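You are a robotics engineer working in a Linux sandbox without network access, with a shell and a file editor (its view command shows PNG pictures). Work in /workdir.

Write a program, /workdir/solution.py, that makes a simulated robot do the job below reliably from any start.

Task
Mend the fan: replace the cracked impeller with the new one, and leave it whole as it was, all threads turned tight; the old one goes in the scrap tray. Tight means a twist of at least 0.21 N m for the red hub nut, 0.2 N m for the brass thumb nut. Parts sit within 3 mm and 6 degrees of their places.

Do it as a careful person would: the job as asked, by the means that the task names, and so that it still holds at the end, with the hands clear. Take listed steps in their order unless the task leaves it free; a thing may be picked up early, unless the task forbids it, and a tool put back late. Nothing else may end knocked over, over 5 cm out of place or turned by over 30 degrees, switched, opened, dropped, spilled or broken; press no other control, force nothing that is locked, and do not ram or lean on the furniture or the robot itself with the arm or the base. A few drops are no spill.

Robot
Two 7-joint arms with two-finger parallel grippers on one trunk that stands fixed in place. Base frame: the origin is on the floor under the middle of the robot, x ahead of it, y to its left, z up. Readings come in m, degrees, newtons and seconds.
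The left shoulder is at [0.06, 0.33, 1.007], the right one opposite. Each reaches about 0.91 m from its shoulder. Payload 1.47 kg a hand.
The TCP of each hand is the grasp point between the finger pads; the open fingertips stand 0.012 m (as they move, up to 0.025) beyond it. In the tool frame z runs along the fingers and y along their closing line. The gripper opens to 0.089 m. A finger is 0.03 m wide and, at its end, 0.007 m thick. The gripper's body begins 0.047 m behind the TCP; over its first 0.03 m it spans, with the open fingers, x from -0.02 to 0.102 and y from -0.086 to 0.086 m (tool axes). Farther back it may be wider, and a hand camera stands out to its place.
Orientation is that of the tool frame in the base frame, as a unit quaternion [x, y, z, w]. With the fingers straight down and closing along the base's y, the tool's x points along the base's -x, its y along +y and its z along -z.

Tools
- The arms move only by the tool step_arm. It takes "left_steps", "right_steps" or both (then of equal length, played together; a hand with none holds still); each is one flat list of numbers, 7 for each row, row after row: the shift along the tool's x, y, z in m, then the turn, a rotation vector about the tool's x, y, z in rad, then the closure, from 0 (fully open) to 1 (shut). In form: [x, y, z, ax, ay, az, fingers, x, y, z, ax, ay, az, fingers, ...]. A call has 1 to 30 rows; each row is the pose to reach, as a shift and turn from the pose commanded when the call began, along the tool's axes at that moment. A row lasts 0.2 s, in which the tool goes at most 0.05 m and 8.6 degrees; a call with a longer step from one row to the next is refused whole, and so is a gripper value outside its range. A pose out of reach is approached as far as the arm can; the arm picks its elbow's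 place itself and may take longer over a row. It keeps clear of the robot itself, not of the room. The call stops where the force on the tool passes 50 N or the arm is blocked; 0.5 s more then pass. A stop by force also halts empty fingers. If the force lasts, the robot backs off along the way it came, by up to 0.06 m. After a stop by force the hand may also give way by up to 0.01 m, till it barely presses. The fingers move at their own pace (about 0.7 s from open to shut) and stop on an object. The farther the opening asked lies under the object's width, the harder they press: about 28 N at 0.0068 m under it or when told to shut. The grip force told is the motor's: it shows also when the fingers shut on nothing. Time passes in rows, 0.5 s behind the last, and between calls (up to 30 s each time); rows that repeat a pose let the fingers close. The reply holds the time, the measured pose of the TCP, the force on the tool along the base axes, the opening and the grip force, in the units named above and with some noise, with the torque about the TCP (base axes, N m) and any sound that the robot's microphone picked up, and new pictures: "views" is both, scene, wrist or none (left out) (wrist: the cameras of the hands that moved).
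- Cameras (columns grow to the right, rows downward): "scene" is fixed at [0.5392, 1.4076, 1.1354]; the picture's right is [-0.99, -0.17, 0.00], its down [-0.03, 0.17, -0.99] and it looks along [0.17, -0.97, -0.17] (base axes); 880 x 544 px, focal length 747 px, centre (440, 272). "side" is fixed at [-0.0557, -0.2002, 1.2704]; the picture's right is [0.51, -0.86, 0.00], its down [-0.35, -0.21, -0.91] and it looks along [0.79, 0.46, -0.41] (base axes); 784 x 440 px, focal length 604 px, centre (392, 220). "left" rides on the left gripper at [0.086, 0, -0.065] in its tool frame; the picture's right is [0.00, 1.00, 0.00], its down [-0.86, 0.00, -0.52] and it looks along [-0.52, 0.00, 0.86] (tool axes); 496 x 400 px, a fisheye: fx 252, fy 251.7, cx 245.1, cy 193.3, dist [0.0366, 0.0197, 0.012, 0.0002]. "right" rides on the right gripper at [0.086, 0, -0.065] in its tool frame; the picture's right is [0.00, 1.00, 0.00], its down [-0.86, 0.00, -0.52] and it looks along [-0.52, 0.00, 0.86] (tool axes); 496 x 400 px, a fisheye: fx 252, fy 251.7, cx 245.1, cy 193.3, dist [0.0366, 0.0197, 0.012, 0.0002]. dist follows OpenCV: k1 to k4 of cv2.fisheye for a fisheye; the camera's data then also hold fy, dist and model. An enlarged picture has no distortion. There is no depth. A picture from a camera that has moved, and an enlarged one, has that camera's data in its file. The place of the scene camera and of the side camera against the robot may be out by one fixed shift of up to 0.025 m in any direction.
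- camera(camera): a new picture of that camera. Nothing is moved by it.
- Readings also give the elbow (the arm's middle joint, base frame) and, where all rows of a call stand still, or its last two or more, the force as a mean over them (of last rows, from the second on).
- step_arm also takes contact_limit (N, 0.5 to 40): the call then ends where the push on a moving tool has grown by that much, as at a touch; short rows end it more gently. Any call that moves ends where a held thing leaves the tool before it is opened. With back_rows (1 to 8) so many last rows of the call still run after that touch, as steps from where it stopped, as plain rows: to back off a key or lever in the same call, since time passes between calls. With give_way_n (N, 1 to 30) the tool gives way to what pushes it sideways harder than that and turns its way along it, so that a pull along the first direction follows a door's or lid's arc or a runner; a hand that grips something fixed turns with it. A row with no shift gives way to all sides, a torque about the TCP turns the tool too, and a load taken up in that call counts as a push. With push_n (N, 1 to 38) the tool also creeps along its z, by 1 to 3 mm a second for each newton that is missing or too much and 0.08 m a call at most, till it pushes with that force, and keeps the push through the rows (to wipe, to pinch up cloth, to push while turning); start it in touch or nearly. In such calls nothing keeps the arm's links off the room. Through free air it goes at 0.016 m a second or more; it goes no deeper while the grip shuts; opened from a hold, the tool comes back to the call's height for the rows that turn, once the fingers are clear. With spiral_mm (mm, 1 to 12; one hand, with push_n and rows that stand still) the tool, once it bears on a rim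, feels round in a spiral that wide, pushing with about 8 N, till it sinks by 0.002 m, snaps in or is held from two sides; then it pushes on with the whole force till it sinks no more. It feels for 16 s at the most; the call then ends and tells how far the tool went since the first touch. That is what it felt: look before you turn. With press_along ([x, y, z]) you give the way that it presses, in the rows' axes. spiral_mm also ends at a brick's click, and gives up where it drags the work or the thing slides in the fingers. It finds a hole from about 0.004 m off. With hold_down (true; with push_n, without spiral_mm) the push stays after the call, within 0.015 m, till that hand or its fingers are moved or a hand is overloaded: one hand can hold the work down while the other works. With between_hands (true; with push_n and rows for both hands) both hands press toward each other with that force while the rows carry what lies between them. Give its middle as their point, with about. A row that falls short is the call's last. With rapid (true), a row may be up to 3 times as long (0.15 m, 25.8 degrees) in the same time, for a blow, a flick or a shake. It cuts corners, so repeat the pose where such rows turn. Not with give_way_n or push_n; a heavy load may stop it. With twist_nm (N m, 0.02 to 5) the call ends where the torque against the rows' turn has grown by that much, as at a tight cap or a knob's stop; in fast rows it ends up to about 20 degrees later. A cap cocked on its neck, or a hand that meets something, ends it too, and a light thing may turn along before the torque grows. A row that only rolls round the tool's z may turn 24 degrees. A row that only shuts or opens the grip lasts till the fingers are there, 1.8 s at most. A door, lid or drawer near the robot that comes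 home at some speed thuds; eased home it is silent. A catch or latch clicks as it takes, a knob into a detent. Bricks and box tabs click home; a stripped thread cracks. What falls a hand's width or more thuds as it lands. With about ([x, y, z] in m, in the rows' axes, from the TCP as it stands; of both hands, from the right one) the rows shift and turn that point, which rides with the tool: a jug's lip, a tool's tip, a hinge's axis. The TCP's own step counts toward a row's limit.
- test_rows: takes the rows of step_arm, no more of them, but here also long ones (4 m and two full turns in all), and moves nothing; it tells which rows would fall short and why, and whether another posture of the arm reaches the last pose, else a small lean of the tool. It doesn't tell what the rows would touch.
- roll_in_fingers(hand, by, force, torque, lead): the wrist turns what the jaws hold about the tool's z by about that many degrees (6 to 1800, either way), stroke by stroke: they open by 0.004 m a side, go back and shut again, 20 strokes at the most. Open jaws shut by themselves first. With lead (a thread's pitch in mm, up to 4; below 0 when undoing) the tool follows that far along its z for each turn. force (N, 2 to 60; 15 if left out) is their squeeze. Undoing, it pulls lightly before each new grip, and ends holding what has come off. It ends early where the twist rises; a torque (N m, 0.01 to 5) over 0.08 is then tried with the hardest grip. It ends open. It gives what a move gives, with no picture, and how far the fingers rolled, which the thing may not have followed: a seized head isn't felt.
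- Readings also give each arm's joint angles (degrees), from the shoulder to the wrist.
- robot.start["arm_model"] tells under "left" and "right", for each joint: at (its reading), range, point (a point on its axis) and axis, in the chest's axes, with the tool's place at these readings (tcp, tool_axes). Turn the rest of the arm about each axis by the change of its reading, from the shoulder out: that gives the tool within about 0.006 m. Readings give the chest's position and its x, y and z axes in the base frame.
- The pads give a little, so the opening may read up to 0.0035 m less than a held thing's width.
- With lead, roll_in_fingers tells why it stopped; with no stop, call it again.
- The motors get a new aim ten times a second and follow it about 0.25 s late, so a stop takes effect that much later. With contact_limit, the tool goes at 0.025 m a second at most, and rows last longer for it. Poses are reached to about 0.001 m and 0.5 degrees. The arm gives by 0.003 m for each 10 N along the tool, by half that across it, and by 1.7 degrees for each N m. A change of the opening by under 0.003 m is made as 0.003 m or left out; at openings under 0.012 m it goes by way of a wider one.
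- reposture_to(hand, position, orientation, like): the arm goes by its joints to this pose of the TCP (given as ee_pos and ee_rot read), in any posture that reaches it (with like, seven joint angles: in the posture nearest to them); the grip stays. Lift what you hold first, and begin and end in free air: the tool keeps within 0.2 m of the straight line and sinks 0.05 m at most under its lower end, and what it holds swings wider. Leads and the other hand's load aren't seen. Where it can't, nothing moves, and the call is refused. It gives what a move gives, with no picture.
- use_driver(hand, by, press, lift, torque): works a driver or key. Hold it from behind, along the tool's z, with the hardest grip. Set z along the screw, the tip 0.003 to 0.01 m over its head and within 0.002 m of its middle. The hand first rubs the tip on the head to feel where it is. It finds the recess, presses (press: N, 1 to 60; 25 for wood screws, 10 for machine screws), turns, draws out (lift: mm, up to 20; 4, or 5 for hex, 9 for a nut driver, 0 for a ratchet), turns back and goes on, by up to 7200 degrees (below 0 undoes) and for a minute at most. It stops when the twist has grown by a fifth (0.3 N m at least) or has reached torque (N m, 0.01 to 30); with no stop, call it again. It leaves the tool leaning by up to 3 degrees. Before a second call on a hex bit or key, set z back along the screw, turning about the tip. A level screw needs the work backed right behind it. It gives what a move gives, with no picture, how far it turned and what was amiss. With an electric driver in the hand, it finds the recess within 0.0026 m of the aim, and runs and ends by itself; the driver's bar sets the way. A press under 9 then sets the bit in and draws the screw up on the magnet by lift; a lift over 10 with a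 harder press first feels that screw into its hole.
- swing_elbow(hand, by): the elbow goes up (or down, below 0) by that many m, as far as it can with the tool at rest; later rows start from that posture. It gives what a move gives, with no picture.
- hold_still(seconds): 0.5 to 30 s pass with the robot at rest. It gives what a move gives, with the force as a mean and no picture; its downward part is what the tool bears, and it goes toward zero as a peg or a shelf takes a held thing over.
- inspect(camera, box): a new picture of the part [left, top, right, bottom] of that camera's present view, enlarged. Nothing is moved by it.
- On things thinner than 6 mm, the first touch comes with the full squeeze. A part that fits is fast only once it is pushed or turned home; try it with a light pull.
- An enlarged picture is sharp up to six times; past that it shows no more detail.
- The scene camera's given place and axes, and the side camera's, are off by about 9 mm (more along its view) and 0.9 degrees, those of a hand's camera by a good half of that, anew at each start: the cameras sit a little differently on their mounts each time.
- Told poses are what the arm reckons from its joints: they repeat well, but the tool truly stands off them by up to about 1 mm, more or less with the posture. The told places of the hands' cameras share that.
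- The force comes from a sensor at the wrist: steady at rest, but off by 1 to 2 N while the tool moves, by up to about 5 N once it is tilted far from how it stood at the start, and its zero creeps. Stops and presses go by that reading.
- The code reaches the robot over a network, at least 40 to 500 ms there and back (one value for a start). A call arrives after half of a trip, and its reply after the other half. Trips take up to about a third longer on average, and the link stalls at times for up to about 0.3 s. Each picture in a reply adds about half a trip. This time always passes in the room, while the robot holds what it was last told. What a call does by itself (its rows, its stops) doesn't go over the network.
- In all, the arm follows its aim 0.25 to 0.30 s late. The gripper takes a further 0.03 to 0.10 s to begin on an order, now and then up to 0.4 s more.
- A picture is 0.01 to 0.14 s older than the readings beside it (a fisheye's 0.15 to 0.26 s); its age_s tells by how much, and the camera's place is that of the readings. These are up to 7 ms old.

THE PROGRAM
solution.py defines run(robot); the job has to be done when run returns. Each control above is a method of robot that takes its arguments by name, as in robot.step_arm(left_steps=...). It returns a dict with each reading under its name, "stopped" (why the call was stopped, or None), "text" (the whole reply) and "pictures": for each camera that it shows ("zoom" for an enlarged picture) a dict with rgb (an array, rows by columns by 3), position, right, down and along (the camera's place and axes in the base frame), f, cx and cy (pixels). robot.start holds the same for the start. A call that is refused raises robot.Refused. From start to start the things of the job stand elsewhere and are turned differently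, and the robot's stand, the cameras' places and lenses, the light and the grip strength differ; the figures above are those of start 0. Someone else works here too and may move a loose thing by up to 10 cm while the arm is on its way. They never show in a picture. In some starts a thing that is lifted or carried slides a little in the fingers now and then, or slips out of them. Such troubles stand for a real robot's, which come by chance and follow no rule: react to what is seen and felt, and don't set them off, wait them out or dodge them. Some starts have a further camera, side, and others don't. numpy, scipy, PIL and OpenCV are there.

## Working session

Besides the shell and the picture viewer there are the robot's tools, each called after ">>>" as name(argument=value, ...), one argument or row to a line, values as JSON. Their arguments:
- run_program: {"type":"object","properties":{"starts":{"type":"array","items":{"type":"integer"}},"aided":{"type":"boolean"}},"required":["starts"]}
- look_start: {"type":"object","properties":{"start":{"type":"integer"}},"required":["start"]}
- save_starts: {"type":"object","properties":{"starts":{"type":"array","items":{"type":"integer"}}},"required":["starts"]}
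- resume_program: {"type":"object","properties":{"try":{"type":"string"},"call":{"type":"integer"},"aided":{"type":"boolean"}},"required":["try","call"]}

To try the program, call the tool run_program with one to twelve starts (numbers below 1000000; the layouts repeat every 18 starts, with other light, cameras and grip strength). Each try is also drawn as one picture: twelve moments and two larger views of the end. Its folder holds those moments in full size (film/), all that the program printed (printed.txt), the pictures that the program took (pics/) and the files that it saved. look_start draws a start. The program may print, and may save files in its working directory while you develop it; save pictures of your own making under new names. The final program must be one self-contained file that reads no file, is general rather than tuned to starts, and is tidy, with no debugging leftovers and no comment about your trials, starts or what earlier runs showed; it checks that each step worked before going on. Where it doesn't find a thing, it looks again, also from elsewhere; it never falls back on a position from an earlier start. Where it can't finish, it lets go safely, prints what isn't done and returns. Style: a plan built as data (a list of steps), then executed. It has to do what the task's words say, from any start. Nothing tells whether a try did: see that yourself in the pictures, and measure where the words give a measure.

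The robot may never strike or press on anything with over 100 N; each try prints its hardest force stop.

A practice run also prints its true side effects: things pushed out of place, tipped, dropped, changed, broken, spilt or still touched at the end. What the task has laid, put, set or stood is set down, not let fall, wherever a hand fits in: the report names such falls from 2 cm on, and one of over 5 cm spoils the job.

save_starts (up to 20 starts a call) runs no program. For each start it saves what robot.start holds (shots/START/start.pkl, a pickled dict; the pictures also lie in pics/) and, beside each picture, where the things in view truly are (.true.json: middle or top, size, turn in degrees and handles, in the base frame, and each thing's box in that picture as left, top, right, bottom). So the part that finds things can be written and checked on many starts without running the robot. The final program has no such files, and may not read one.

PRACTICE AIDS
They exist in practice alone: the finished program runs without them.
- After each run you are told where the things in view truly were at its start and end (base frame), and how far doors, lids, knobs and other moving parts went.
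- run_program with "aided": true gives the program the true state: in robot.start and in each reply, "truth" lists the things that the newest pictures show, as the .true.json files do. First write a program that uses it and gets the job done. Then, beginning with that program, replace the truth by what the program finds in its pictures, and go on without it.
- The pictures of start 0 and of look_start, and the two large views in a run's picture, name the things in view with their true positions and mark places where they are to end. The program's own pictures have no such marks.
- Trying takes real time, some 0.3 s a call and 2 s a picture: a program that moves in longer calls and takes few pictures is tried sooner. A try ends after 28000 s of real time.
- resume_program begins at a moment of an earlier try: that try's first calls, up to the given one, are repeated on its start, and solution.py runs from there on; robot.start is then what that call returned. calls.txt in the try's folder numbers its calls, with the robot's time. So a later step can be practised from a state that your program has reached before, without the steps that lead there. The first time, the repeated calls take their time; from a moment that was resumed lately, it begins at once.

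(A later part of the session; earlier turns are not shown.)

```bash
cd /workdir && cat src/b_vision.py
```

```text
# ------------------------------------------------------------------------------------------------------ seeing

class View:
    """A picture together with the place and axes of the camera that took it."""

    def __init__(self, picture, origin, axes, gains):
        self.picture, self.origin, self.axes = picture, origin, axes
        self.rgb = (picture["rgb"] * gains).astype(np.float32)

    def pixels(self, points):
        return project(self.picture, (points - self.origin) @ self.axes)

    def colours(self, points):
        """The colours at a two-dimensional array of points, and which of them are in view."""
        uv = np.clip(self.pixels(points), -9, 9999).astype(np.float32)
        rows, columns = self.rgb.shape[:2]
        seen = (uv[..., 0] > 1) & (uv[..., 0] < columns - 2) & (uv[..., 1] > 1) & (uv[..., 1] < rows - 2)
        return cv2.remap(self.rgb, uv[..., 0], uv[..., 1], cv2.INTER_CUBIC, borderMode=cv2.BORDER_REPLICATE), seen

    def along(self, point, z):
        """Where the line of sight through a point meets a height."""
        return self.origin + (point - self.origin) * (z - self.origin[2]) / (point[2] - self.origin[2])


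def project(lens, local):
    """The pixels of points that are given in the camera's axes."""
    x, y, z = np.moveaxis(local, -1, 0)
    if lens.get("model") == "fisheye":
        off = np.hypot(x, y) + 1e-12
        angle = np.minimum(np.arctan2(off, z), 1.5)
        scale = angle * np.polyval([*lens["dist"][::-1], 1], angle ** 2) / off
    else:
        scale = 1 / np.maximum(z, 1e-6)
    return np.stack([lens["cx"] + lens["f"] * x * scale, lens["cy"] + lens.get("fy", lens["f"]) * y * scale], -1)


def plane_grid(centre, half, cell, frame=np.eye(3)):
    steps = np.arange(-round(half / cell), round(half / cell) + 1) * cell
    return centre + steps[:, None, None] * frame[:, 0] + steps[None, :, None] * frame[:, 1]


def polar_grid(radius, cell):
    steps = np.arange(-int(radius / cell) - 2, int(radius / cell) + 3) * cell
    field = steps[:, None] + 1j * steps[None, :]
    return np.abs(field), np.angle(field)


def correlate(image, kernel):
    if np.iscomplexobj(kernel):
        return correlate(image, kernel.real) + 1j * correlate(image, kernel.imag)
    return cv2.filter2D(image.astype(np.float32), -1, kernel.astype(np.float32), borderType=cv2.BORDER_CONSTANT)


def best_cell(scores):
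    return np.unravel_index(np.argmax(scores), scores.shape)


def rises(view, guess, spread):
    """Heights over and under a guess, so close together that a thing has the right size at one of them."""
    steps = int(np.ceil(spread / (0.025 * (view.origin[2] - guess[2]))))
    return np.linspace(-spread, spread, 2 * steps + 1)


def pattern_scores(colours, seen, part, cell):
    """For each cell, how well the paint round it follows a part's pattern; complex where the pattern has a phase."""
    window, pattern = part.kind.pattern(*polar_grid(part.kind.radius + 0.02, cell))
    weights = window / window.sum()
    pattern = pattern - np.sum(pattern * weights)
    paint = part.paint(colours)
    variance = np.maximum(correlate(paint ** 2, weights) - correlate(paint, weights) ** 2, 0) + 0.03 ** 2
    match = correlate(paint, pattern * weights) / np.sqrt(variance * np.sum(np.abs(pattern) ** 2 * weights))
    return match * (correlate(seen, weights) > 0.7)


def strength(match):
    return np.abs(match) if np.iscomplexobj(match) else match


def pattern_matches(view, part, guess, reach, spread=0.0, cell=0.002):
    """The places within reach of a guess that look most like the top of a part, each with a score and a phase."""
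    kind, found = part.kind, []
    for rise in rises(view, guess, spread):
        grid = plane_grid(guess + (rise - kind.depth) * UP, reach + kind.radius + 0.02, cell)
        match = pattern_scores(*view.colours(grid), part, cell)
        scores = strength(match) * (apart(grid, guess) <= reach)
        peaks = np.argwhere((scores == maximum_filter(scores, int(0.03 / cell))) & (scores > 0.2))
        found += [(scores[i, j], grid[i, j] + kind.depth * UP, np.angle(match[i, j], deg=True)) for i, j in peaks]
    return sorted(found, key=lambda entry: -entry[0])


def ring_scores(colours, seen, radii, cell):
    """For each cell, how well edges run along circles round it: 1 at best, 0 by chance."""
    smooth = cv2.GaussianBlur(np.sqrt(np.maximum(colours, 0)), (0, 0), 1.0)
    gx, gy = np.gradient(smooth, axis=(0, 1))
    xx, yy, xy = (gx * gx).sum(-1), (gy * gy).sum(-1), (gx * gy).sum(-1)
    energy = xx + yy
    weight = seen / (energy + 3 * np.median(energy[seen]) + 1e-4) if seen.any() else seen * 0.0
    r, angle = polar_grid(max(radii) + 2 * cell, cell)
    rings = [np.exp(-0.5 * ((r - radius) / (0.7 * cell)) ** 2) for radius in radii]
    kernel = sum(ring / ring.sum() for ring in rings) / len(rings)
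    return (correlate((xx - yy) * weight, kernel * np.cos(2 * angle))
            + correlate(2 * xy * weight, kernel * np.sin(2 * angle)))


def search_rings(view, guess, radii, reach, spread=0.0, frame=np.eye(3)):
    """The best score and middle for circles within reach of a guess, up to a spread higher or lower."""
    cell = max(min(max(radii) / 45, min(radii) / 12), 0.00015, reach / 150)
    found = []
    for rise in rises(view, guess, spread):
        centre = view.along(guess, guess[2] + rise)
        near = reach + np.linalg.norm(centre - guess - rise * UP)
        grid = plane_grid(centre, near + max(radii) + 4 * cell, cell, frame)
        scores = ring_scores(*view.colours(grid), radii, cell) * (np.linalg.norm(grid - centre, axis=-1) <= near)
        found.append((float(scores.max()), grid[best_cell(scores)]))
    return max(found, key=lambda entry: entry[0])


def search_aslant(views, rate, what, guess, reach, size, cell, taken=()):
    """The best score, place and frame for a flat thing at any slant near a guess, rated in several views at once."""
    found = []
    for tilt in range(0, 61, 15):
        for hinge in heading(np.linspace(0, 360, max(1, tilt // 3), endpoint=False)):
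            frame = turned(tilt, hinge)
            for rise in np.arange(-reach, reach, 3 * cell):
                grid = plane_grid(guess + rise * frame[:, 2], reach + size, cell, frame)
                scores = strength(np.mean([rate(*view.colours(grid), what, cell) for view in views], axis=0))
                scores *= (np.linalg.norm(grid - guess, axis=-1) < reach) & (grid[..., 2] > BENCH)
                for place in taken:
                    scores *= np.linalg.norm(grid - place, axis=-1) > 0.014
                found.append((float(scores.max()), grid[best_cell(scores)], frame))
    return max(found, key=lambda entry: entry[0])


def ring_edges(view, centre, radius, frame, window):
    """Points of the sharpest edge near a circle, one for each of many directions, and their weights."""
    outward = heading(np.arange(360)) @ frame.T
    step = 0.00004
    offsets = np.arange(-round(window / step) - 6, round(window / step) + 7) * step
    colours, seen = view.colours(centre + outward[:, None] * (radius + offsets)[None, :, None])
    colours = np.sqrt(np.maximum(colours, 0)).reshape(72, 5, -1, 3).mean(1)
    slope = np.linalg.norm(gaussian_filter1d(colours, 2.0, axis=1, order=1), axis=-1)[:, 5:-5]
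    offsets = offsets[5:-5]
    peaks = (slope[:, 1:-1] >= slope[:, :-2]) & (slope[:, 1:-1] > slope[:, 2:])
    rating = peaks * np.sqrt(slope[:, 1:-1]) * np.exp(-0.5 * (offsets[1:-1] / (0.6 * window)) ** 2)
    rows, best = np.arange(72), rating.argmax(1) + 1
    before, top, after = slope[rows, best - 1], slope[rows, best], slope[rows, best + 1]
    found = offsets[best] + step * 0.5 * (before - after) / np.minimum(before - 2 * top + after, -1e-9)
    good = (rating.max(1) > 0) & (top > 0.015) & seen.reshape(72, -1).all(1)
    return (centre + outward[2::5] * (radius + found)[:, None])[good], np.minimum(top[good] / 0.1, 1)


def fit_rings(view, centre, radii, frame=np.eye(3), hinge=None):
    """Fit circles of known size to their edges: the share of edge found, their middle and their frame.

    With a hinge (a unit vector) their plane may also turn about that direction. A chamfer shows two edges, so the
    fit begins at several distances.
    """
    return max((refine_rings(view, centre + (centre - view.origin) * farther, radii, frame, hinge)
                for farther in (0.0, 0.03, -0.03)), key=lambda entry: entry[0])


def refine_rings(view, centre, radii, frame, hinge):
    share = 0.0
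    for window in (0.0006, 0.0004, 0.00025):
        edges = [ring_edges(view, centre, radius, frame, window) for radius in radii]
        sights = np.vstack([points for points, _ in edges]) - view.origin
        weights = np.concatenate([weight for _, weight in edges])
        wanted = np.concatenate([np.full(len(points), radius) for (points, _), radius in zip(edges, radii)])
        if len(sights) < 20:
            return 0.0, centre, frame

        def pose(x):
            return centre + x[:3] / 1000, frame if hinge is None else turned(5 * x[3], hinge) @ frame

        def misses(x):
            middle, axes = pose(x)
            hits = view.origin + sights * ((middle - view.origin) @ axes[:, 2] / (sights @ axes[:, 2]))[:, None]
            return (np.linalg.norm(hits - middle, axis=1) - wanted) * 1000

        best = least_squares(lambda x: np.r_[misses(x) * weights, 0.01 * x], np.zeros(4), loss="cauchy",
                             f_scale=window * 250).x
        share = np.sum(np.abs(misses(best)) < 0.09) / (72 * len(radii))
        centre, frame = pose(best)
    return share, centre, frame


def fit_guard(view, top, frame):
    """Fit the guard to its dark wires: the share of wire found, its top and its frame (x toward an eyelet)."""
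    round_about, spokes = np.arange(5.0, 360, 10), np.arange(0.0, 360, 60)
    stations = (0.038, 0.042, 0.052, 0.056, 0.065, 0.069)
    points = np.vstack([r * heading(round_about) for r in WIRE_RINGS] + [r * heading(spokes) for r in stations])
    runs = np.vstack([heading(round_about + 90)] * len(WIRE_RINGS) + [heading(spokes)] * len(stations))
    points = points - GUARD.depth * UP
    offsets = np.arange(-45, 46) * 0.0002
    share = 0.0
    for window in (0.005, 0.003, 0.002, 0.001):
        places = top + points @ frame.T
        across = np.cross(runs @ frame.T, places - view.origin)
        across /= np.linalg.norm(across, axis=1)[:, None]
        colours, seen = view.colours(places[:, None] + across[:, None] * offsets[None, :, None])
        light = np.log(np.maximum(colours.max(-1), 10))
        beside = np.minimum(np.roll(light, 14, 1), np.roll(light, -14, 1))
        within = np.maximum(np.roll(light, 5, 1), np.roll(light, -5, 1))
        contrast = gaussian_filter1d(np.clip(beside - within, 0, 0.6), 3, axis=1) * (np.abs(offsets) <= window)
        good = (contrast.max(1) > 0.12) & seen.all(1)
        found = places + across * offsets[contrast.argmax(1)][:, None]

        def pose(x):
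            return top + x[:3] / 1000, Rotation.from_rotvec(x[3:] / 60).as_matrix() @ frame

        def misses(x):
            middle, axes = pose(x)
            return np.sum((middle + points @ axes.T - found) * across, axis=1)[good] * 1000

        best = least_squares(lambda x: np.r_[misses(x), 0.03 * x], np.zeros(6), loss="cauchy", f_scale=window * 250).x
        share = np.sum(np.abs(misses(best)) < 0.5) / len(points)
        top, frame = pose(best)
    return share, top, frame


def triangle_spin(view, centre, marks):
    """The turn, from 0 to 120 degrees, at which three marks lie evenly on the posts' circle."""
    cell, scores = 0.0005, np.zeros(360)
    for radii, z in marks:
        grid = plane_grid(at_height(centre, z), 0.102, cell)
        near = maximum_filter(ring_scores(*view.colours(grid), radii, cell), 7)
        cells = np.round(len(grid) // 2 + heading(np.arange(360)) * POST_CIRCLE / cell).astype(int)
        scores = np.maximum(scores, near[cells[:, 0], cells[:, 1]])
    return float(np.argmax(gaussian_filter1d(scores.reshape(3, 120).sum(0), 1.5, mode="wrap")))


def outline(view, part, guess, reach):
    """The box round a part's paint near a guess: its middle, its sides and the bearing of the short one; or None."""
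    grid = plane_grid(guess, reach + part.kind.radius, 0.0005)
    colours, seen = view.colours(grid)
    patches, count = label(cv2.morphologyEx(np.uint8(seen & (part.paint(colours) > 0.3)), cv2.MORPH_CLOSE,
                                            np.ones((7, 7))))
    points = [grid[patches == number] for number in range(1, count + 1) if np.sum(patches == number) > 600]
    if not points:
        return None
    nearest = min(points, key=lambda patch: apart(patch.mean(0), guess))
    middle, sides, angle = cv2.minAreaRect(np.float32(nearest[:, :2]))
    return at_height(middle, guess[2]), np.sort(sides), angle + 90 * (sides[0] > sides[1])


def match_tray(view, guess, reach):
    """The share of the tray that is seen and its middle, from the square that holds most red and least bench."""
    cell = 0.002
    grid = plane_grid(at_height(guess, TRAY_RIM), reach + TRAY_SIDE, cell)
    colours, seen = view.colours(grid)
    red = RED(colours)
    hidden = np.maximum(TAN(colours), colours.max(-1) < 45)
    evidence = (red - (1 - red) * (1 - hidden)) * seen
    r, angle = polar_grid(TRAY_SIDE * 0.75, cell)
    found = []
    for turn in np.radians(np.arange(0, 90, 3)):
        square = r * np.maximum(np.abs(np.cos(angle - turn)), np.abs(np.sin(angle - turn))) < TRAY_SIDE / 2
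        scores = correlate(evidence, square / square.sum()) * (apart(grid, guess) <= reach)
        found.append((float(scores.max()), grid[best_cell(scores)]))
    return max(found, key=lambda entry: entry[0])


def bare_bench(views, fan, foremost):
    """A grid of places on the bench, and which of them some view shows bare. Its front edge lies before an x."""
    cell = 0.0025
    grid = plane_grid(np.array([0.55, 0.15, BENCH]), 0.55, cell)
    samples = [view.colours(grid) for view in views]
    shades = np.array([cv2.GaussianBlur(np.log(np.maximum(colours, 5)), (0, 0), 1.3) for colours, _ in samples])
    near = np.array([seen & (apart(grid, view.origin) < 0.4) for view, (_, seen) in zip(views, samples)])
    round_fan = (np.abs(apart(grid, fan) - 0.19) < 0.04) & (grid[..., 0] > foremost)
    unusual = shades - np.median(shades[near & round_fan], axis=0)
    brightness = unusual.mean(-1)
    forward, sideways = (np.linalg.norm(slope, axis=-1) for slope in np.gradient(shades, axis=(1, 2)))
    bare = (near & (np.abs(brightness) < 0.45) & (np.ptp(unusual, axis=-1) < 0.13)
            & (np.hypot(forward, sideways) < 0.04)).any(0)

    ahead = near & np.array([np.abs(grid[..., 1] - view.origin[1]) < 0.11 for view in views])
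    edge = np.sum(np.minimum(forward, 0.03) * ahead, axis=(0, 2)) / np.maximum(ahead.sum((0, 2)), 1)
    lines = grid[(edge > 0.016) & (grid[:, 0, 0] < foremost), 0, 0]
    patches, _ = label(bare & (grid[..., 0] > (lines.max() if len(lines) else foremost)))
    beside_fan = np.bincount(patches[round_fan], minlength=patches.max() + 1) > 0.05 * round_fan.sum()
    return grid[::2, ::2], (beside_fan[patches] & (patches > 0))[::2, ::2]
```

```bash
cd /workdir && cat src/c_hand.py
```

```text
# ------------------------------------------------------------------------------------------------------ moving

@dataclass
class Load:
    """How a part sits in the fingers."""
    part: Part
    offset: np.ndarray          # its top in the tool's axes
    lean: float                 # the tool's lean at which the part is upright
    spin: float                 # its turn less the tool's yaw


class Hand:
    """One arm with its gripper and camera."""

    def __init__(self, robot, side):
        self.robot, self.side = robot, side
        self.shoulder = np.add(robot.start["chest position"], [0.06, 0.33 if side == "left" else -0.33, 0.0])
        model = robot.start["arm_model"][side]
        self.wrist_sense = -np.sign(np.dot(model["axis"][-1], model["tool_axes"][2]))
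        self.load = None
        self.correction = np.zeros(6)
        self.calibrated = False
        self.read(robot.start)
        self.opening = self.width
        self.lens = robot.camera(camera=side)["pictures"][side]
        shades = np.log(self.lens["rgb"].reshape(-1, 3) + 10.0)
        self.gains = np.exp(-np.median(shades - shades.mean(1, keepdims=True), axis=0))

    def read(self, reply):
        self.tcp = np.array(reply[self.side + "_ee_pos"])
        self.axes = Rotation.from_quat(reply[self.side + "_ee_rot"]).as_matrix()
        self.yaw = bearing(self.axes[:, 1]) + 90
        self.lean = np.degrees(np.arcsin(self.axes[2, 0]))
        self.width = reply[self.side + "_width"]
        self.twist = reply[self.side + "_wrist_torque"][2]      # against a clockwise turn
        self.upper_arm = reply[self.side + "_joint angles"][2]                      # its roll, which drifts
        self.wrist = reply[self.side + "_joint angles"][-1] * self.wrist_sense      # grows with the yaw

    def outward(self, point):
        """The yaw at which the wrist is in the middle of its range."""
        return bearing(point - self.shoulder)

    def reach(self, z, lean=0.0):
        """How far from the shoulder, seen from above, the TCP gets with ease."""
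        rise = z + TOOL_LENGTH * np.cos(np.radians(lean)) - self.shoulder[2]
        return 0.076 + np.sqrt(0.635 ** 2 - rise ** 2) + TOOL_LENGTH * np.sin(np.radians(lean))

    def lean_for(self, point):
        """The least outward lean that brings a point, and the way up from it, within reach."""
        distance = apart(point, self.shoulder)
        return next((lean for lean in range(45) if distance <= self.reach(point[2] + CLEARING, lean)), 45)

    def over(self, point, lean=0.0, z=TRAVEL):
        """The place above a point, or the nearest one within reach."""
        share = min(1.0, self.reach(z, lean) / apart(point, self.shoulder))
        return at_height(self.shoulder + (point - self.shoulder) * share, z)

    def row(self, shift=(0, 0, 0), turn=(0, 0, 0)):
        return [*shift, *turn, float(np.clip(1 - self.opening / FULL_OPENING, 0, 1))]

    def play(self, rows, **feel):
        """Run rows. Tells whether they ended at what was to be felt; any other stop is a trouble."""
        reply = self.robot.step_arm(**{self.side + "_steps": np.ravel(rows).tolist()}, views="none", **feel)
        self.read(reply)
        if self.load and self.width < self.load.part.kind.width - 0.008:
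            part = self.load.part
            part.top, part.lost_by, self.load = self.load_top(), self, None
            raise Trouble(f"the {part.name} slipped out of the fingers")
        if reply["stopped"] and not feel:
            raise Trouble(f"the {self.side} arm was stopped: {reply['stopped']}")
        return bool(reply["stopped"])

    def go(self, point, yaw=None, lean=None, pace=0.04, **feel):
        """Move the TCP along a straight line, by a pace for each row. Tells whether it ended at a touch."""
        yaw, lean = self.yaw if yaw is None else yaw, self.lean if lean is None else lean
        for _ in range(8):
            now = self.outward(self.tcp) + self.wrist
            now += wrap(self.yaw - now)
            turn = self.outward(point) + wrap(yaw - self.outward(point)) - now
            count = int(max(np.linalg.norm(point - self.tcp) / pace, np.hypot(turn, lean - self.lean) / 7.5)) + 1
            rows = []
            for share in np.minimum(np.arange(1, min(count + 2, 28)) / count, 1):
                axes = orientation(now + turn * share, self.lean + (lean - self.lean) * share)
                rows.append(self.row((point - self.tcp) * share @ self.axes,
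                                     Rotation.from_matrix(self.axes.T @ axes).as_rotvec()))
            if self.play(rows, **feel):
                return True
            if count <= len(rows) and np.linalg.norm(point - self.tcp) < 0.003 and abs(wrap(yaw - self.yaw)) < 2:
                return False
        raise Trouble(f"the {self.side} arm does not reach {np.round(point, 3)}")

    def rise(self):
        if self.tcp[2] < TRAVEL - 0.004:
            self.go(self.over(self.tcp, self.lean))

    def travel(self, point, yaw=None, lean=0.0, z=TRAVEL):
        """Go up, then across to above a point."""
        if abs(self.upper_arm) > (90 if self.load else 65):
            self.rest()
        self.rise()
        self.go(self.over(point, lean, z), self.outward(point) if yaw is None else yaw, lean)

    def rest(self):
        """Get out of the way, high up and to the side, and unwind the shoulder there."""
        place = at_height(self.shoulder + [0.42, 0.16 * np.sign(self.shoulder[1]), 0.0], 1.12)
        self.rise()
        self.go(place, self.outward(place), 0.0)
        if abs(self.upper_arm) > 25:
            self.read(self.robot.reposture_to(hand=self.side, position=place.tolist(), like=REST_POSTURE,
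                                              orientation=Rotation.from_matrix(self.axes).as_quat().tolist()))

    def fingers(self, opening):
        self.opening = opening
        self.play([self.row()])

    def grip(self, part):
        self.fingers(0.0)
        if abs(self.width - part.kind.width) > 0.003:
            raise Trouble(f"the fingers did not shut on the {part.name}")
        self.load = Load(part, (part.top - self.tcp) @ self.axes * [1, 0, 1], self.lean, part.spin - self.yaw)

    def lift(self, way=UP, length=CLEARING - GRIP_HEIGHT):
        """Pull the gripped part up gently. Tells whether it came free."""
        start = self.tcp
        return not (self.go(start + 0.004 * way, pace=0.001, contact_limit=4)
                    or self.go(start + length * way, pace=0.004, contact_limit=6))

    def release(self, kind):
        self.load = None
        self.fingers(kind.width + 0.01)

    def load_top(self):
        return self.tcp + self.axes @ self.load.offset

    def tcp_for(self, top, yaw):
        """Where the TCP has to be for the held part to stand upright with its top at a place."""
        return top - orientation(yaw, self.load.lean) @ self.load.offset

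    def carry(self, top, yaw, **feel):
        return self.go(self.tcp_for(top, yaw), yaw, self.load.lean, **feel)

    def lower(self, top, yaw, force):
        """Lower the held part till it bears. Tells how far its top then is over the place."""
        if not self.carry(top + 0.005 * UP, yaw, pace=0.003, contact_limit=force):
            self.carry(top - 0.006 * UP, yaw, pace=0.0015, contact_limit=force)
        return self.load_top()[2] - top[2]

    def feel_in(self, top):
        """Feel round for the pin that the held part bears on. Tells how far its top then is over the place."""
        self.play([self.row()] * 3, push_n=8, spiral_mm=3, press_along=(-UP @ self.axes).tolist())
        return self.load_top()[2] - top[2]

    def regrip(self, kind, wrist, z):
        """Open the fingers, roll the wrist to an angle, go to a height and shut them again."""
        turn, sink = self.wrist - wrist, self.tcp[2] - z
        count = int(abs(turn) / ROLL_STEP) + 1
        self.opening = kind.width + 0.009
        rows = [self.row()] + [self.row((0, 0, sink), (0, 0, np.radians(turn) * share))
                               for share in np.arange(count + 1) / count]
        self.opening = 0.0
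        self.play(rows + [self.row(rows[-1][:3], rows[-1][3:6])])
        if abs(self.width - kind.width) > 0.003:
            raise Trouble("the fingers did not shut on the nut")

    def roll(self, turn, pitch, step=ROLL_STEP, **feel):
        """Turn what is gripped, clockwise from above, following its thread. Tells whether a twist ended it."""
        count = int(np.ceil(abs(turn) / step))
        return self.play([self.row((0, 0, pitch * angle / 360), (0, 0, np.radians(angle)))
                          for angle in turn * np.arange(1, count + 1) / count], **feel)

    def view(self, picture, tcp=None, correction=None):
        """A picture with its camera's true pose: the told one, corrected for how it sits on its mount."""
        tcp, correction = self.tcp if tcp is None else tcp, self.correction if correction is None else correction
        told = np.column_stack([picture["right"], picture["down"], picture["along"]])
        origin = tcp + told @ CAMERA_AXES.T @ (CAMERA_PLACE + correction[:3])
        return View(picture, origin, told @ Rotation.from_rotvec(correction[3:]).as_matrix(), self.gains)

    def glance(self):
        return self.view(self.robot.camera(camera=self.side)["pictures"][self.side])

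    def look(self, point, radius):
        """An enlarged view of a level circle."""
        rim = (point + radius * heading(np.arange(0, 360, 30)) - self.tcp) @ self.axes
        pixels = project(self.lens, (rim - CAMERA_PLACE - self.correction[:3]) @ CAMERA_AXES)
        size = np.array(self.lens["rgb"].shape[1::-1]) - 1
        half = np.clip(np.ptp(pixels, axis=0).max() / 2 + 6, 40, size.min() / 2)
        middle = np.clip((pixels.min(0) + pixels.max(0)) / 2, half, size - half)
        box = [int(edge) for edge in (*(middle - half), *(middle + half))]
        return self.view(self.robot.inspect(camera=self.side, box=box)["pictures"]["zoom"])

    def measure(self, radii, guess, reach, spread):
        """The view and the middle of level circles near a guess, or None. Their size tells their height."""
        for _ in range(2):
            view = self.look(guess, max(radii) + reach + spread)
            score, guess = search_rings(view, guess, radii, reach, spread)
            if score < 0.45 / np.sqrt(len(radii)):
                return None
            if reach <= 0.006:
                break
            reach, spread = 0.003, min(spread, 0.004)
        share, centre, _ = fit_rings(view, guess, radii)
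        outermost, _ = search_rings(view, centre, radii[:1], 0.0005)
        return (view, centre) if share > 0.55 and outermost > 0.15 else None

    def sight(self, radii, guess, reach=0.005, spread=0.0):
        """The middle of level circles near a guess, at the guess's height if that agrees with their size."""
        found = self.measure(radii, guess, reach, spread if self.calibrated else CAMERA_DOUBT)
        if found is None:
            return None
        view, centre = found
        agrees = abs(centre[2] - guess[2]) < (view.origin[2] - guess[2]) * 0.00014 / max(radii)
        return view.along(centre, guess[2]) if agrees else centre

    def calibrate(self, radii, target):
        """Learn how the camera sits on its mount, from many sides of circles whose height is known."""
        z, outward, guess, sightings = target[2], self.outward(target), target, []
        for turn, back, side, rise in ((0, 0.06, 0, 0), (0, 0.03, 0.06, 0), (0, 0.03, -0.06, 0), (120, 0, 0, 0),
                                       (0, 0, 0, -0.035), (-120, 0, 0, 0), (0, 0, 0, 0.08)):
            place = target - back * heading(outward) + side * heading(outward + 90)
            self.go(self.over(place, z=TRAVEL + rise), outward + turn, 0.0)
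            found = self.measure(radii, guess, 0.02, CAMERA_DOUBT)
            if found:
                view, centre = found
                sightings.append((view.picture, self.tcp, (centre - view.origin) @ view.axes))
                guess = at_height(centre, z)
        if len(sightings) < 6:
            raise Trouble(f"the {self.side} camera lost sight of its target")

        def misses(x):
            errors = []
            for picture, tcp, local in sightings:
                told = dict(picture, rgb=np.zeros((1, 1, 3)))
                view = self.view(told, tcp, x[:6] * [1, 1, 1, 10, 10, 10] / 1000)
                centre, known = view.origin + view.axes @ local, at_height(target, z) + np.r_[x[6:], 0] / 1000
                errors.append([*(view.along(centre, z) - known)[:2], (centre[2] - z) * 0.03 / (view.origin[2] - z)])
            return np.ravel(errors) * 1000

        best = least_squares(lambda x: np.r_[misses(x), 0.03 * x[:3], 0.3 * x[3:6]], np.zeros(8)).x
        if np.abs(misses(best)).max() > 1.0:
            raise Trouble(f"the views of the {self.side} camera disagree")
        self.correction, self.calibrated = best[:6] * [1, 1, 1, 10, 10, 10] / 1000, True

    def check_load(self):
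        """See how the held part sits in the fingers by now. Tells whether it was made out."""
        load, kind, hinge = self.load, self.load.part.kind, self.axes[:, 1]
        guess = self.load_top()
        view = self.look(guess, kind.radius + 0.006 if kind is GUARD else kind.width / 2 + 0.01)
        upright = self.axes @ orientation(self.yaw, load.lean).T @ turned(self.yaw + load.spin)
        for tilt in (0, -8, 8, -16, 16, -26, 26):
            frame = turned(tilt, hinge) @ upright
            if kind is GUARD:
                share, top, frame = max((fit_guard(view, guess - sink * UP, frame) for sink in (0, 0.004, 0.008)),
                                        key=lambda entry: entry[0])
            else:
                _, top = search_rings(view, guess - 0.003 * UP, kind.rings, 0.007, 0.006, frame)
                share, top, frame = fit_rings(view, top, kind.rings, frame, hinge)
            if share > 0.45:
                load.offset = (top - self.tcp) @ self.axes
                load.lean = np.degrees(np.arcsin(frame[:, 2] @ self.axes[:, 0]))
                load.spin = bearing(frame[:, 0]) - self.yaw
                return True
        return False
```

```bash
cd /workdir && sed -n 1,380p src/d_job.py
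```

```text
# ----------------------------------------------------------------------------------------------------- the job

THUMB_NUTS = ("first thumb nut", "second thumb nut", "third thumb nut")
STANDPOINTS = ((0, 0, 0), (-0.06, 0.12, 0), (-0.06, -0.12, 0), (0.08, 0, 0))      # for a search, round its middle


class Job:
    """What is known about the bench, and the steps of the work. Each step may be repeated after a trouble."""

    def __init__(self, robot):
        self.left, self.right = Hand(robot, "left"), Hand(robot, "right")
        self.nuts = [Part(name, THUMB_NUT, BRASS, post=post) for post, name in enumerate(THUMB_NUTS)]
        self.guard = Part("guard", GUARD, dark_wire)
        self.hub_nut = Part("hub nut", HUB_NUT, RED)
        self.cracked = Part("cracked impeller", IMPELLER, TAN)
        self.new = Part("new impeller", IMPELLER, white, mounted=False)
        self.stack = [self.guard, self.hub_nut, self.cracked, self.new, Part("collar", COLLAR, white)]
        self.parts = {part.name: part for part in self.nuts + self.stack}
        self.fan = self.tray = self.grid = self.bare = None
        self.spin = self.blade_spin = 0.0       # of the first post, and of the blades as they were found
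        self.fan_known = False
        self.drawn, self.swung = np.zeros(3), 0.0       # how far the robot has slid and turned the fan

    # Finding

    def place_of(self, part):
        """Where the top of a part is when it sits on the fan."""
        off_centre = 0.0 if part.post is None else POST_CIRCLE * heading(self.spin + 120.0 * part.post)
        return at_height(self.fan + off_centre, part.kind.seat)

    def uppermost(self):
        return next(part for part in self.stack if part.mounted)

    def examine(self, hand, part, guess, reach=0.005, spread=0.0):
        """Look closely for a part near a guess, and note its place. Tells whether it is there."""
        kind, spin = part.kind, part.spin
        if kind is GUARD:
            view = hand.look(guess, kind.radius + reach)
            if reach > 0.005:
                matches = pattern_matches(view, part, guess, reach, 0.012 if hand.calibrated else CAMERA_DOUBT, 0.001)
                if not matches:
                    return False
                guess = matches[0][1]
                marks = (THUMB_NUT.rings, guess[2] - 0.001), (EYELET_RINGS, guess[2] - EYELET_DEPTH)
                spin += wrap(triangle_spin(view, guess, marks) - spin, kind.symmetry)
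            share, top, frame = fit_guard(view, guess, turned(spin))
            top, spin = top if share > 0.4 else None, bearing(frame[:, 0])
        else:
            top = hand.sight(kind.rings, guess, reach, spread)
            if kind is IMPELLER and top is not None and reach > 0.005:
                matches = pattern_matches(hand.glance(), part, top, 0.004)
                spin = matches[0][2] / 5 if matches else spin
        if top is not None:
            part.top, part.spin = top, spin
        return top is not None

    def visit(self, hand, part, guess, reach, spread):
        """Go above a guess and examine a part there."""
        lean = hand.lean_for(guess)
        back, z = (0.04, TRAVEL + 0.04) if part.kind is GUARD else (0.0, TRAVEL)
        hand.rise()
        hand.opening = part.kind.width + 0.012
        hand.travel(guess - back * heading(hand.outward(guess)), lean=lean, z=z)
        return self.examine(hand, part, guess, reach, spread)

    def overlook(self, hand, point):
        """A view from high up, straight down on a point."""
        hand.travel(point - 0.09 * heading(hand.outward(point)), lean=25.0, z=TRAVEL + 0.12)
        return hand.glance()

    def lookalikes(self, part):
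        return [other.top for other in self.parts.values()
                if other.kind is part.kind and other is not part and other.top is not None]

    def locate(self, hand, part):
        """Find a part: where it was last seen, or else anywhere round there."""
        last, kind = part.top, part.kind
        if self.visit(hand, part, last, 0.012, kind.thread if part.mounted else 0.0):
            return
        if part.mounted and self.fan_known:
            self.lose_fan()
        others, level = self.lookalikes(part), at_height(last, kind.seat if part.mounted else BENCH + kind.height)
        for shift in STANDPOINTS:
            matches = pattern_matches(self.overlook(hand, level + shift), part, level, 0.25)
            guesses = [top for _, top, _ in matches
                       if top[0] < last[0] + 0.12 and all(apart(top, other) > kind.radius for other in others)]
            for guess in guesses[:3]:
                if self.visit(hand, part, guess, 0.02, 0.008) or self.tip_over(hand, part, guess):
                    return
        raise Trouble(f"the {part.name} is not to be found")

    def tip_over(self, hand, part, guess):
        """If a nut stands on its rim near a guess, push it over onto a face. Tells whether it then lies there."""
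        kind = part.kind
        if part.mounted or not kind.thread:
            return False
        hand.travel(guess - CAMERA_PLACE[0] * heading(hand.outward(guess)))
        guess = at_height(guess, BENCH + kind.radius)
        box = outline(hand.look(guess, kind.radius + 0.02), part, guess, 0.02)
        if box is None or np.abs(box[1] - (kind.height, kind.width)).max() > 0.004:
            return False
        middle, _, axis = box
        push = min(heading(np.array([axis, axis + 180])), key=lambda way: apart(middle + 0.01 * way, part.spot))
        start = at_height(middle - 0.03 * push, BENCH + kind.width - 0.014 + FINGERTIP)
        hand.opening = 0.0
        hand.travel(start, self.clear_yaw(hand, start, 0.0, axis, 180))
        hand.go(start + 0.025 * UP)
        for forward, upward in ((0.0, 0.0), (0.013, 0.013), (0.028, 0.013)):
            if hand.go(start + forward * push + upward * UP, pace=0.003, contact_limit=4):
                break
        return self.visit(hand, part, at_height(middle + 0.02 * push, BENCH + kind.height), 0.02, 0.0)

    def locate_aslant(self, hand, part):
        """Find a part that lies on or against something, at any height and slant. Gives the way that its top faces."""
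        kind, middle = part.kind, at_height(part.top, BENCH + 0.07)
        views = [self.overlook(hand, middle + shift) for shift in STANDPOINTS]
        _, place, frame = search_aslant(views, pattern_scores, part, middle, 0.11, kind.radius, 0.003,
                                        self.lookalikes(part))
        top, views = place + kind.depth * frame[:, 2], []
        for shift in STANDPOINTS:
            self.overlook(hand, top + shift)
            views.append(hand.look(top, kind.radius + 0.01 if kind is GUARD else kind.width))
        if kind is GUARD:
            fits = [fit_guard(view, top, frame @ turned(spin)) for view in views for spin in range(0, 60, 10)]
            score, top, frame = max(fits, key=lambda entry: entry[0])
        else:
            score, top, frame = search_aslant(views, ring_scores, kind.rings, top, 0.015, kind.width / 2, 0.0005)
        if score < (0.4 if kind is GUARD else 0.25):
            raise Trouble(f"the {part.name} is not to be found")
        part.top = top
        return frame[:, 2]

    def find_fallen(self, hand, part):
        """Find a part that has slipped out of the fingers; unless it is on its pin or lies free, fetch it out."""
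        kind, home, slipped_at = part.kind, self.place_of(part), part.top
        part.mounted = bool(apart(slipped_at, home) < 0.03
                            and self.visit(hand, part, home + kind.thread * UP, 0.012, 0.008)
                            and apart(part.top, home) < 0.004)
        if not part.mounted:
            if part.top is slipped_at:
                part.top = at_height(slipped_at, BENCH + kind.height)
            try:
                self.locate(hand, part)
                free = apart(part.top, self.fan) > 0.17 and part.top[2] < BENCH + kind.height + 0.012
            except Trouble:
                free = False
            if not free:
                self.salvage(hand, part, self.locate_aslant(hand, part))
        part.lost_by = None

    def settle_fan(self, centre, spin):
        self.fan, self.spin = at_height(centre, BENCH), self.spin + wrap(spin - self.spin, 120)
        for part in self.parts.values():
            if part.mounted:
                part.top = at_height(self.place_of(part), part.kind.seat if part.top is None else part.top[2])
        self.fan_known = True

    def lose_fan(self):
        self.fan_known = False
        raise Trouble("the fan is not where it was")

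    def find_fan(self):
        """Find the fan from what is uppermost on it, unless nothing has put its place in doubt."""
        if not self.fan_known:
            part = self.uppermost()
            self.locate(self.left, part)
            if part is self.guard:
                self.settle_fan(part.top, part.spin)
            else:
                self.overlook(self.left, part.top)
                view = self.left.look(part.top, FRAME_RADIUS + 0.02)
                self.settle_fan(part.top, triangle_spin(view, part.top, (STUD, SHOULDER)))

    def sight_mark(self, mark, place, back=0.0):
        """The exact middle of a mark of the fan, seen from above or from farther back."""
        hand, (radii, z) = self.left, mark
        lean = hand.load.lean if hand.load else hand.lean_for(place)
        for turn in (0, 50, -50):
            yaw = hand.outward(place) + turn
            hand.travel(place - back * heading(yaw), yaw, lean)
            found = hand.measure(radii, at_height(place, z), 0.004, 0.0)
            if found:
                return found[0].along(found[1], z)
        return self.lose_fan()

    def sight_studs(self):
        studs = np.array([self.sight_mark(STUD, self.place_of(nut)) for nut in self.nuts])
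        turns = [wrap(bearing(stud - studs.mean(0)) - self.spin, 120) for stud in studs]
        self.settle_fan(studs.mean(0), self.spin + np.mean(turns))

    def find_tray(self, hand):
        for shift in ((0, 0, 0), (0, 0, 0), (-0.06, 0.1, 0), (-0.06, -0.1, 0), (0, 0, 0)):
            share, middle = match_tray(self.overlook(hand, self.tray + shift), self.tray, 0.15)
            if share > 0.4:
                moved, self.tray = apart(middle, self.tray), middle
                if moved < 0.02:
                    return
        raise Trouble("the scrap tray is not to be found")

    # Making room

    def loose_things(self, but=None):
        """The middles and radii of what lies on the bench, or is to lie there."""
        things = [(self.tray, TRAY_SIDE * 0.7)]
        for part in self.parts.values():
            places = (part.spot, None if part.mounted else part.top)
            things += [(place, part.kind.radius) for place in places if place is not None and part is not but]
        return things

    def best_spot(self, part, taker):
        """The best place for a part to wait for a hand, or None: on the bare bench, in reach, with room round it."""
        room = distance_transform_edt(self.bare) * apart(self.grid[0, 0], self.grid[0, 1])
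        for place, radius in self.loose_things(but=part) + [(self.fan, BASE_RADIUS)]:
            room = np.minimum(room, apart(self.grid, place) - radius)
        giving, taking = apart(self.grid, self.left.shoulder), apart(self.grid, taker.shoulder)
        nearest = 0.3 + (TOOL_LENGTH * np.sin(np.radians(taker.load.lean)) if taker.load else 0.0)
        fit = ((room > max(part.kind.radius + 0.005, 0.04)) & (giving < 0.73) & (taking < 0.77)
               & (apart(self.grid, self.fan) > 0.19) & (self.grid[..., 0] < (self.fan - self.drawn)[0] + 0.02)
               & (np.minimum(giving, taking) > nearest))
        strain = np.maximum(np.maximum(giving, taking) - 0.66, 0)
        merit = np.minimum(room - part.kind.radius, 0.05) - 0.5 * strain - 0.1 * apart(self.grid, self.fan)
        if part.kind.thread:        # a nut may roll
            merit += 0.25 * np.minimum(self.grid[..., 0] - self.grid[self.bare][:, 0].min(), 0.18)
        return self.grid[best_cell(np.where(fit, merit, -1))] if fit.any() else None

    def scrapping_hand(self):
        """The left hand, unless the tray is far for it and there is a spot where the right one can take over."""
        far = self.left.lean_for(self.tray) > LEAN_AT_FAN
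        return self.right if far and self.best_spot(self.cracked, self.right) is not None else self.left

    def allot_spot(self, part):
        spot = self.best_spot(part, self.scrapping_hand() if part is self.cracked else self.left)
        if spot is None:
            raise Trouble(f"there is no room for the {part.name}")
        part.spot = spot

    def clear_yaw(self, hand, point, lean, spin=0.0, period=10.0, blocked=()):
        """Of the yaws a period apart, the one nearest to outward that clears the fan and is not known as blocked."""
        outward, behind = hand.outward(point), 0.045 + 0.1 * np.sin(np.radians(lean))

        def cost(yaw):
            ahead, aside = heading(np.array([yaw, yaw + 90])) @ (self.fan - point)
            gap = np.hypot(max(-behind - ahead, ahead - 0.105, 0), max(abs(aside) - 0.086, 0)) - FRAME_RADIUS
            alike = sum(abs(heading(yaw) @ heading(other)) ** 3 for other in blocked)
            return abs(yaw - outward) + 1000 * alike + 100000 * max(0.015 - gap, 0)

        turns = wrap(spin - outward + np.arange(0, 360, period))
        return min(outward + turns[np.abs(turns) < 130], key=cost)

    def obstacles(self, but):
        """Points on the fan, and on the rims of the other parts."""
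        circle = heading(np.arange(0, 360, 6))
        points = [self.fan + SHROUD_RADIUS * circle + z * UP for z in SHROUD_EDGES]
        points += [at_height(self.place_of(nut), z) + 0.006 * circle[::10]
                   for nut in self.nuts for z in np.linspace(BENCH, STUD[1], 14)]
        for part in self.parts.values():
            if part is not but and part.top is not None:
                rim = WIRE_RINGS[-1] if part.kind is GUARD else part.kind.radius
                points += [part.top + part.kind.width / 2 * circle, part.top + rim * circle - part.kind.depth * UP]
        return np.vstack(points)

    def way_in(self, hand, part, axis):
        """The TCP, yaw and lean that best keep the gripper clear at a part, and its slant against the part's axis."""
        obstacles, outward, ways = self.obstacles(but=part), hand.outward(part.top), []
        for turn, lean in product(range(-130, 131, 5), range(0, 71, 5)):
            axes = orientation(outward + turn, lean)
            slant, askew, _ = np.degrees(np.arcsin(np.clip(axis @ axes, -1, 1)))
            tcp = part.top - 0.011 * axis - axes @ [-FINGER_HALF * min(slant / 30, 1), 0.0, FINGERTIP]
            wrist = tcp - (TOOL_LENGTH + CLEARING) * axes[:, 2]
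            x, y, z = ((obstacles - tcp) @ axes).T[:, :, None]
            beyond = np.maximum(GRIPPER[:, 0] - x, x - GRIPPER[:, 1]), abs(y) - GRIPPER[:, 2], z - GRIPPER[:, 3]
            gap = np.max(beyond, axis=0).min()
            if (gap > -0.006 and -5 < slant < 58
                    and 0.24 < apart(wrist, hand.shoulder) < hand.reach(wrist[2] - TOOL_LENGTH)):
                tried = sum(abs(wrap(outward + turn - yaw)) < 12 for yaw in part.blocked)
                tightness = np.interp(gap, (-0.006, 0.004, 0.01), (330, 30, 0))
                cost = tightness + 0.5 * askew ** 2 + abs(slant - 8) + 0.2 * abs(turn) + 100 * tried
                ways.append((cost, tcp, outward + turn, lean, slant))
        if not ways:
            raise Trouble(f"the {part.name} lies out of reach")
        return min(ways, key=lambda way: way[0])[1:]

    def slide_fan(self, shift, turn=0.0):
        """Slide the fan over the bench by what is uppermost on it."""
        hand, part, start, spin = self.left, self.uppermost(), self.fan, self.spin
        self.straddle(hand, part, hand.lean_for(part.top + shift))
        hand.grip(part)
        self.drawn = self.drawn + shift
        self.fan_known = False
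        hand.go(hand.tcp + shift, hand.yaw + turn, pace=0.006)
        part.top = hand.load_top()
        hand.release(part.kind)
        self.find_fan()
        self.drawn, self.swung = self.drawn - shift + self.fan - start, self.swung + self.spin - spin

    # Handling

    def straddle(self, hand, part, lean=0.0):
        """Bring the open fingers round a part."""
        self.locate(hand, part)
        lean = max(lean, hand.lean_for(part.top))
        spin, period = (part.spin + 60, 120.0) if part.kind is GUARD else (0.0, 10.0)
        yaw = self.clear_yaw(hand, part.top, lean, spin, period, part.blocked)
        above = GRIP_HEIGHT * UP + FINGER_HALF * np.sin(np.radians(lean)) * (UP - heading(yaw))
        hand.travel(part.top, yaw, lean)
        hand.go(part.top + above + 0.03 * UP)
        if not self.examine(hand, part, part.top):
            raise Trouble(f"the {part.name} is no longer where it was")
        hand.go(part.top + above + 0.018 * UP)
        if hand.go(part.top + above, pace=0.003, contact_limit=5):
            part.blocked += (yaw,)
            raise Trouble(f"the fingers met something at the {part.name}")
        part.blocked = ()

    def pick(self, hand, part, lean=0.0):
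        if hand.load is None:
            if part.mounted:
                self.find_fan()
            self.straddle(hand, part, lean)
            hand.grip(part)
            if not hand.lift():
                hand.release(part.kind)
                raise Trouble(f"the {part.name} does not come free")
            if part is self.cracked and part.mounted:
                self.blade_spin = part.spin
            part.mounted = False

    def set_down(self, hand, place, floor):
        """Put the held part down. Tells whether it did get down to the floor; if not, it is still held."""
        part = hand.load.part
        top, yaw = at_height(place, floor + part.kind.height), self.clear_yaw(hand, place, hand.load.lean)
        hand.travel(top, yaw, hand.load.lean)
        hand.check_load()
        hand.carry(top + 0.04 * UP, yaw)
        if hand.lower(top, yaw, 3) > 0.007:
            hand.rise()
            return False
        part.top, part.spin = at_height(hand.load_top(), top[2]), hand.yaw + hand.load.spin
        hand.release(part.kind)
        hand.rise()
        return True

    def put_aside(self, hand):
        part = hand.load.part
        if part.spot is None:
            self.allot_spot(part)
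        for _ in range(3):
            if self.set_down(hand, part.spot, BENCH):
                return
            self.bare &= apart(self.grid, part.spot) > part.kind.radius + 0.04
            self.allot_spot(part)
        raise Trouble(f"the {part.name} finds no free place on the bench")

    def salvage(self, hand, part, axis):
        """Take a part that lies aslant or hemmed in, and put it on the bench."""
        tcp, yaw, lean, slant = self.way_in(hand, part, axis)
        before = tcp - CLEARING * orientation(yaw, lean)[:, 2]
        part.blocked += (yaw,)
        hand.opening = part.kind.width + 0.009
        hand.travel(before, yaw, lean, TRAVEL + 0.08)
        if hand.go(before, pace=0.005, contact_limit=6):
            raise Trouble(f"the gripper met something over the {part.name}")
        try:
            if hand.go(tcp, pace=0.003, contact_limit=4) and np.linalg.norm(hand.tcp - tcp) > 0.006:
                raise Trouble(f"the fingers met something at the {part.name}")
            hand.grip(part)
            hand.load.lean = slant
            if not hand.lift(-orientation(yaw, slant)[:, 2], 0.08):
                raise Trouble(f"the {part.name} does not come free")
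        except Trouble:
            hand.release(part.kind)
            hand.go(before, pace=0.006, contact_limit=8)
            raise
        part.blocked = ()
        hand.rise()
        hand.go(hand.over(hand.tcp, slant, max(hand.tcp[2], TRAVEL)), lean=slant)
        if part.kind.thread:
            self.allot_spot(part)
        self.put_aside(hand)
```

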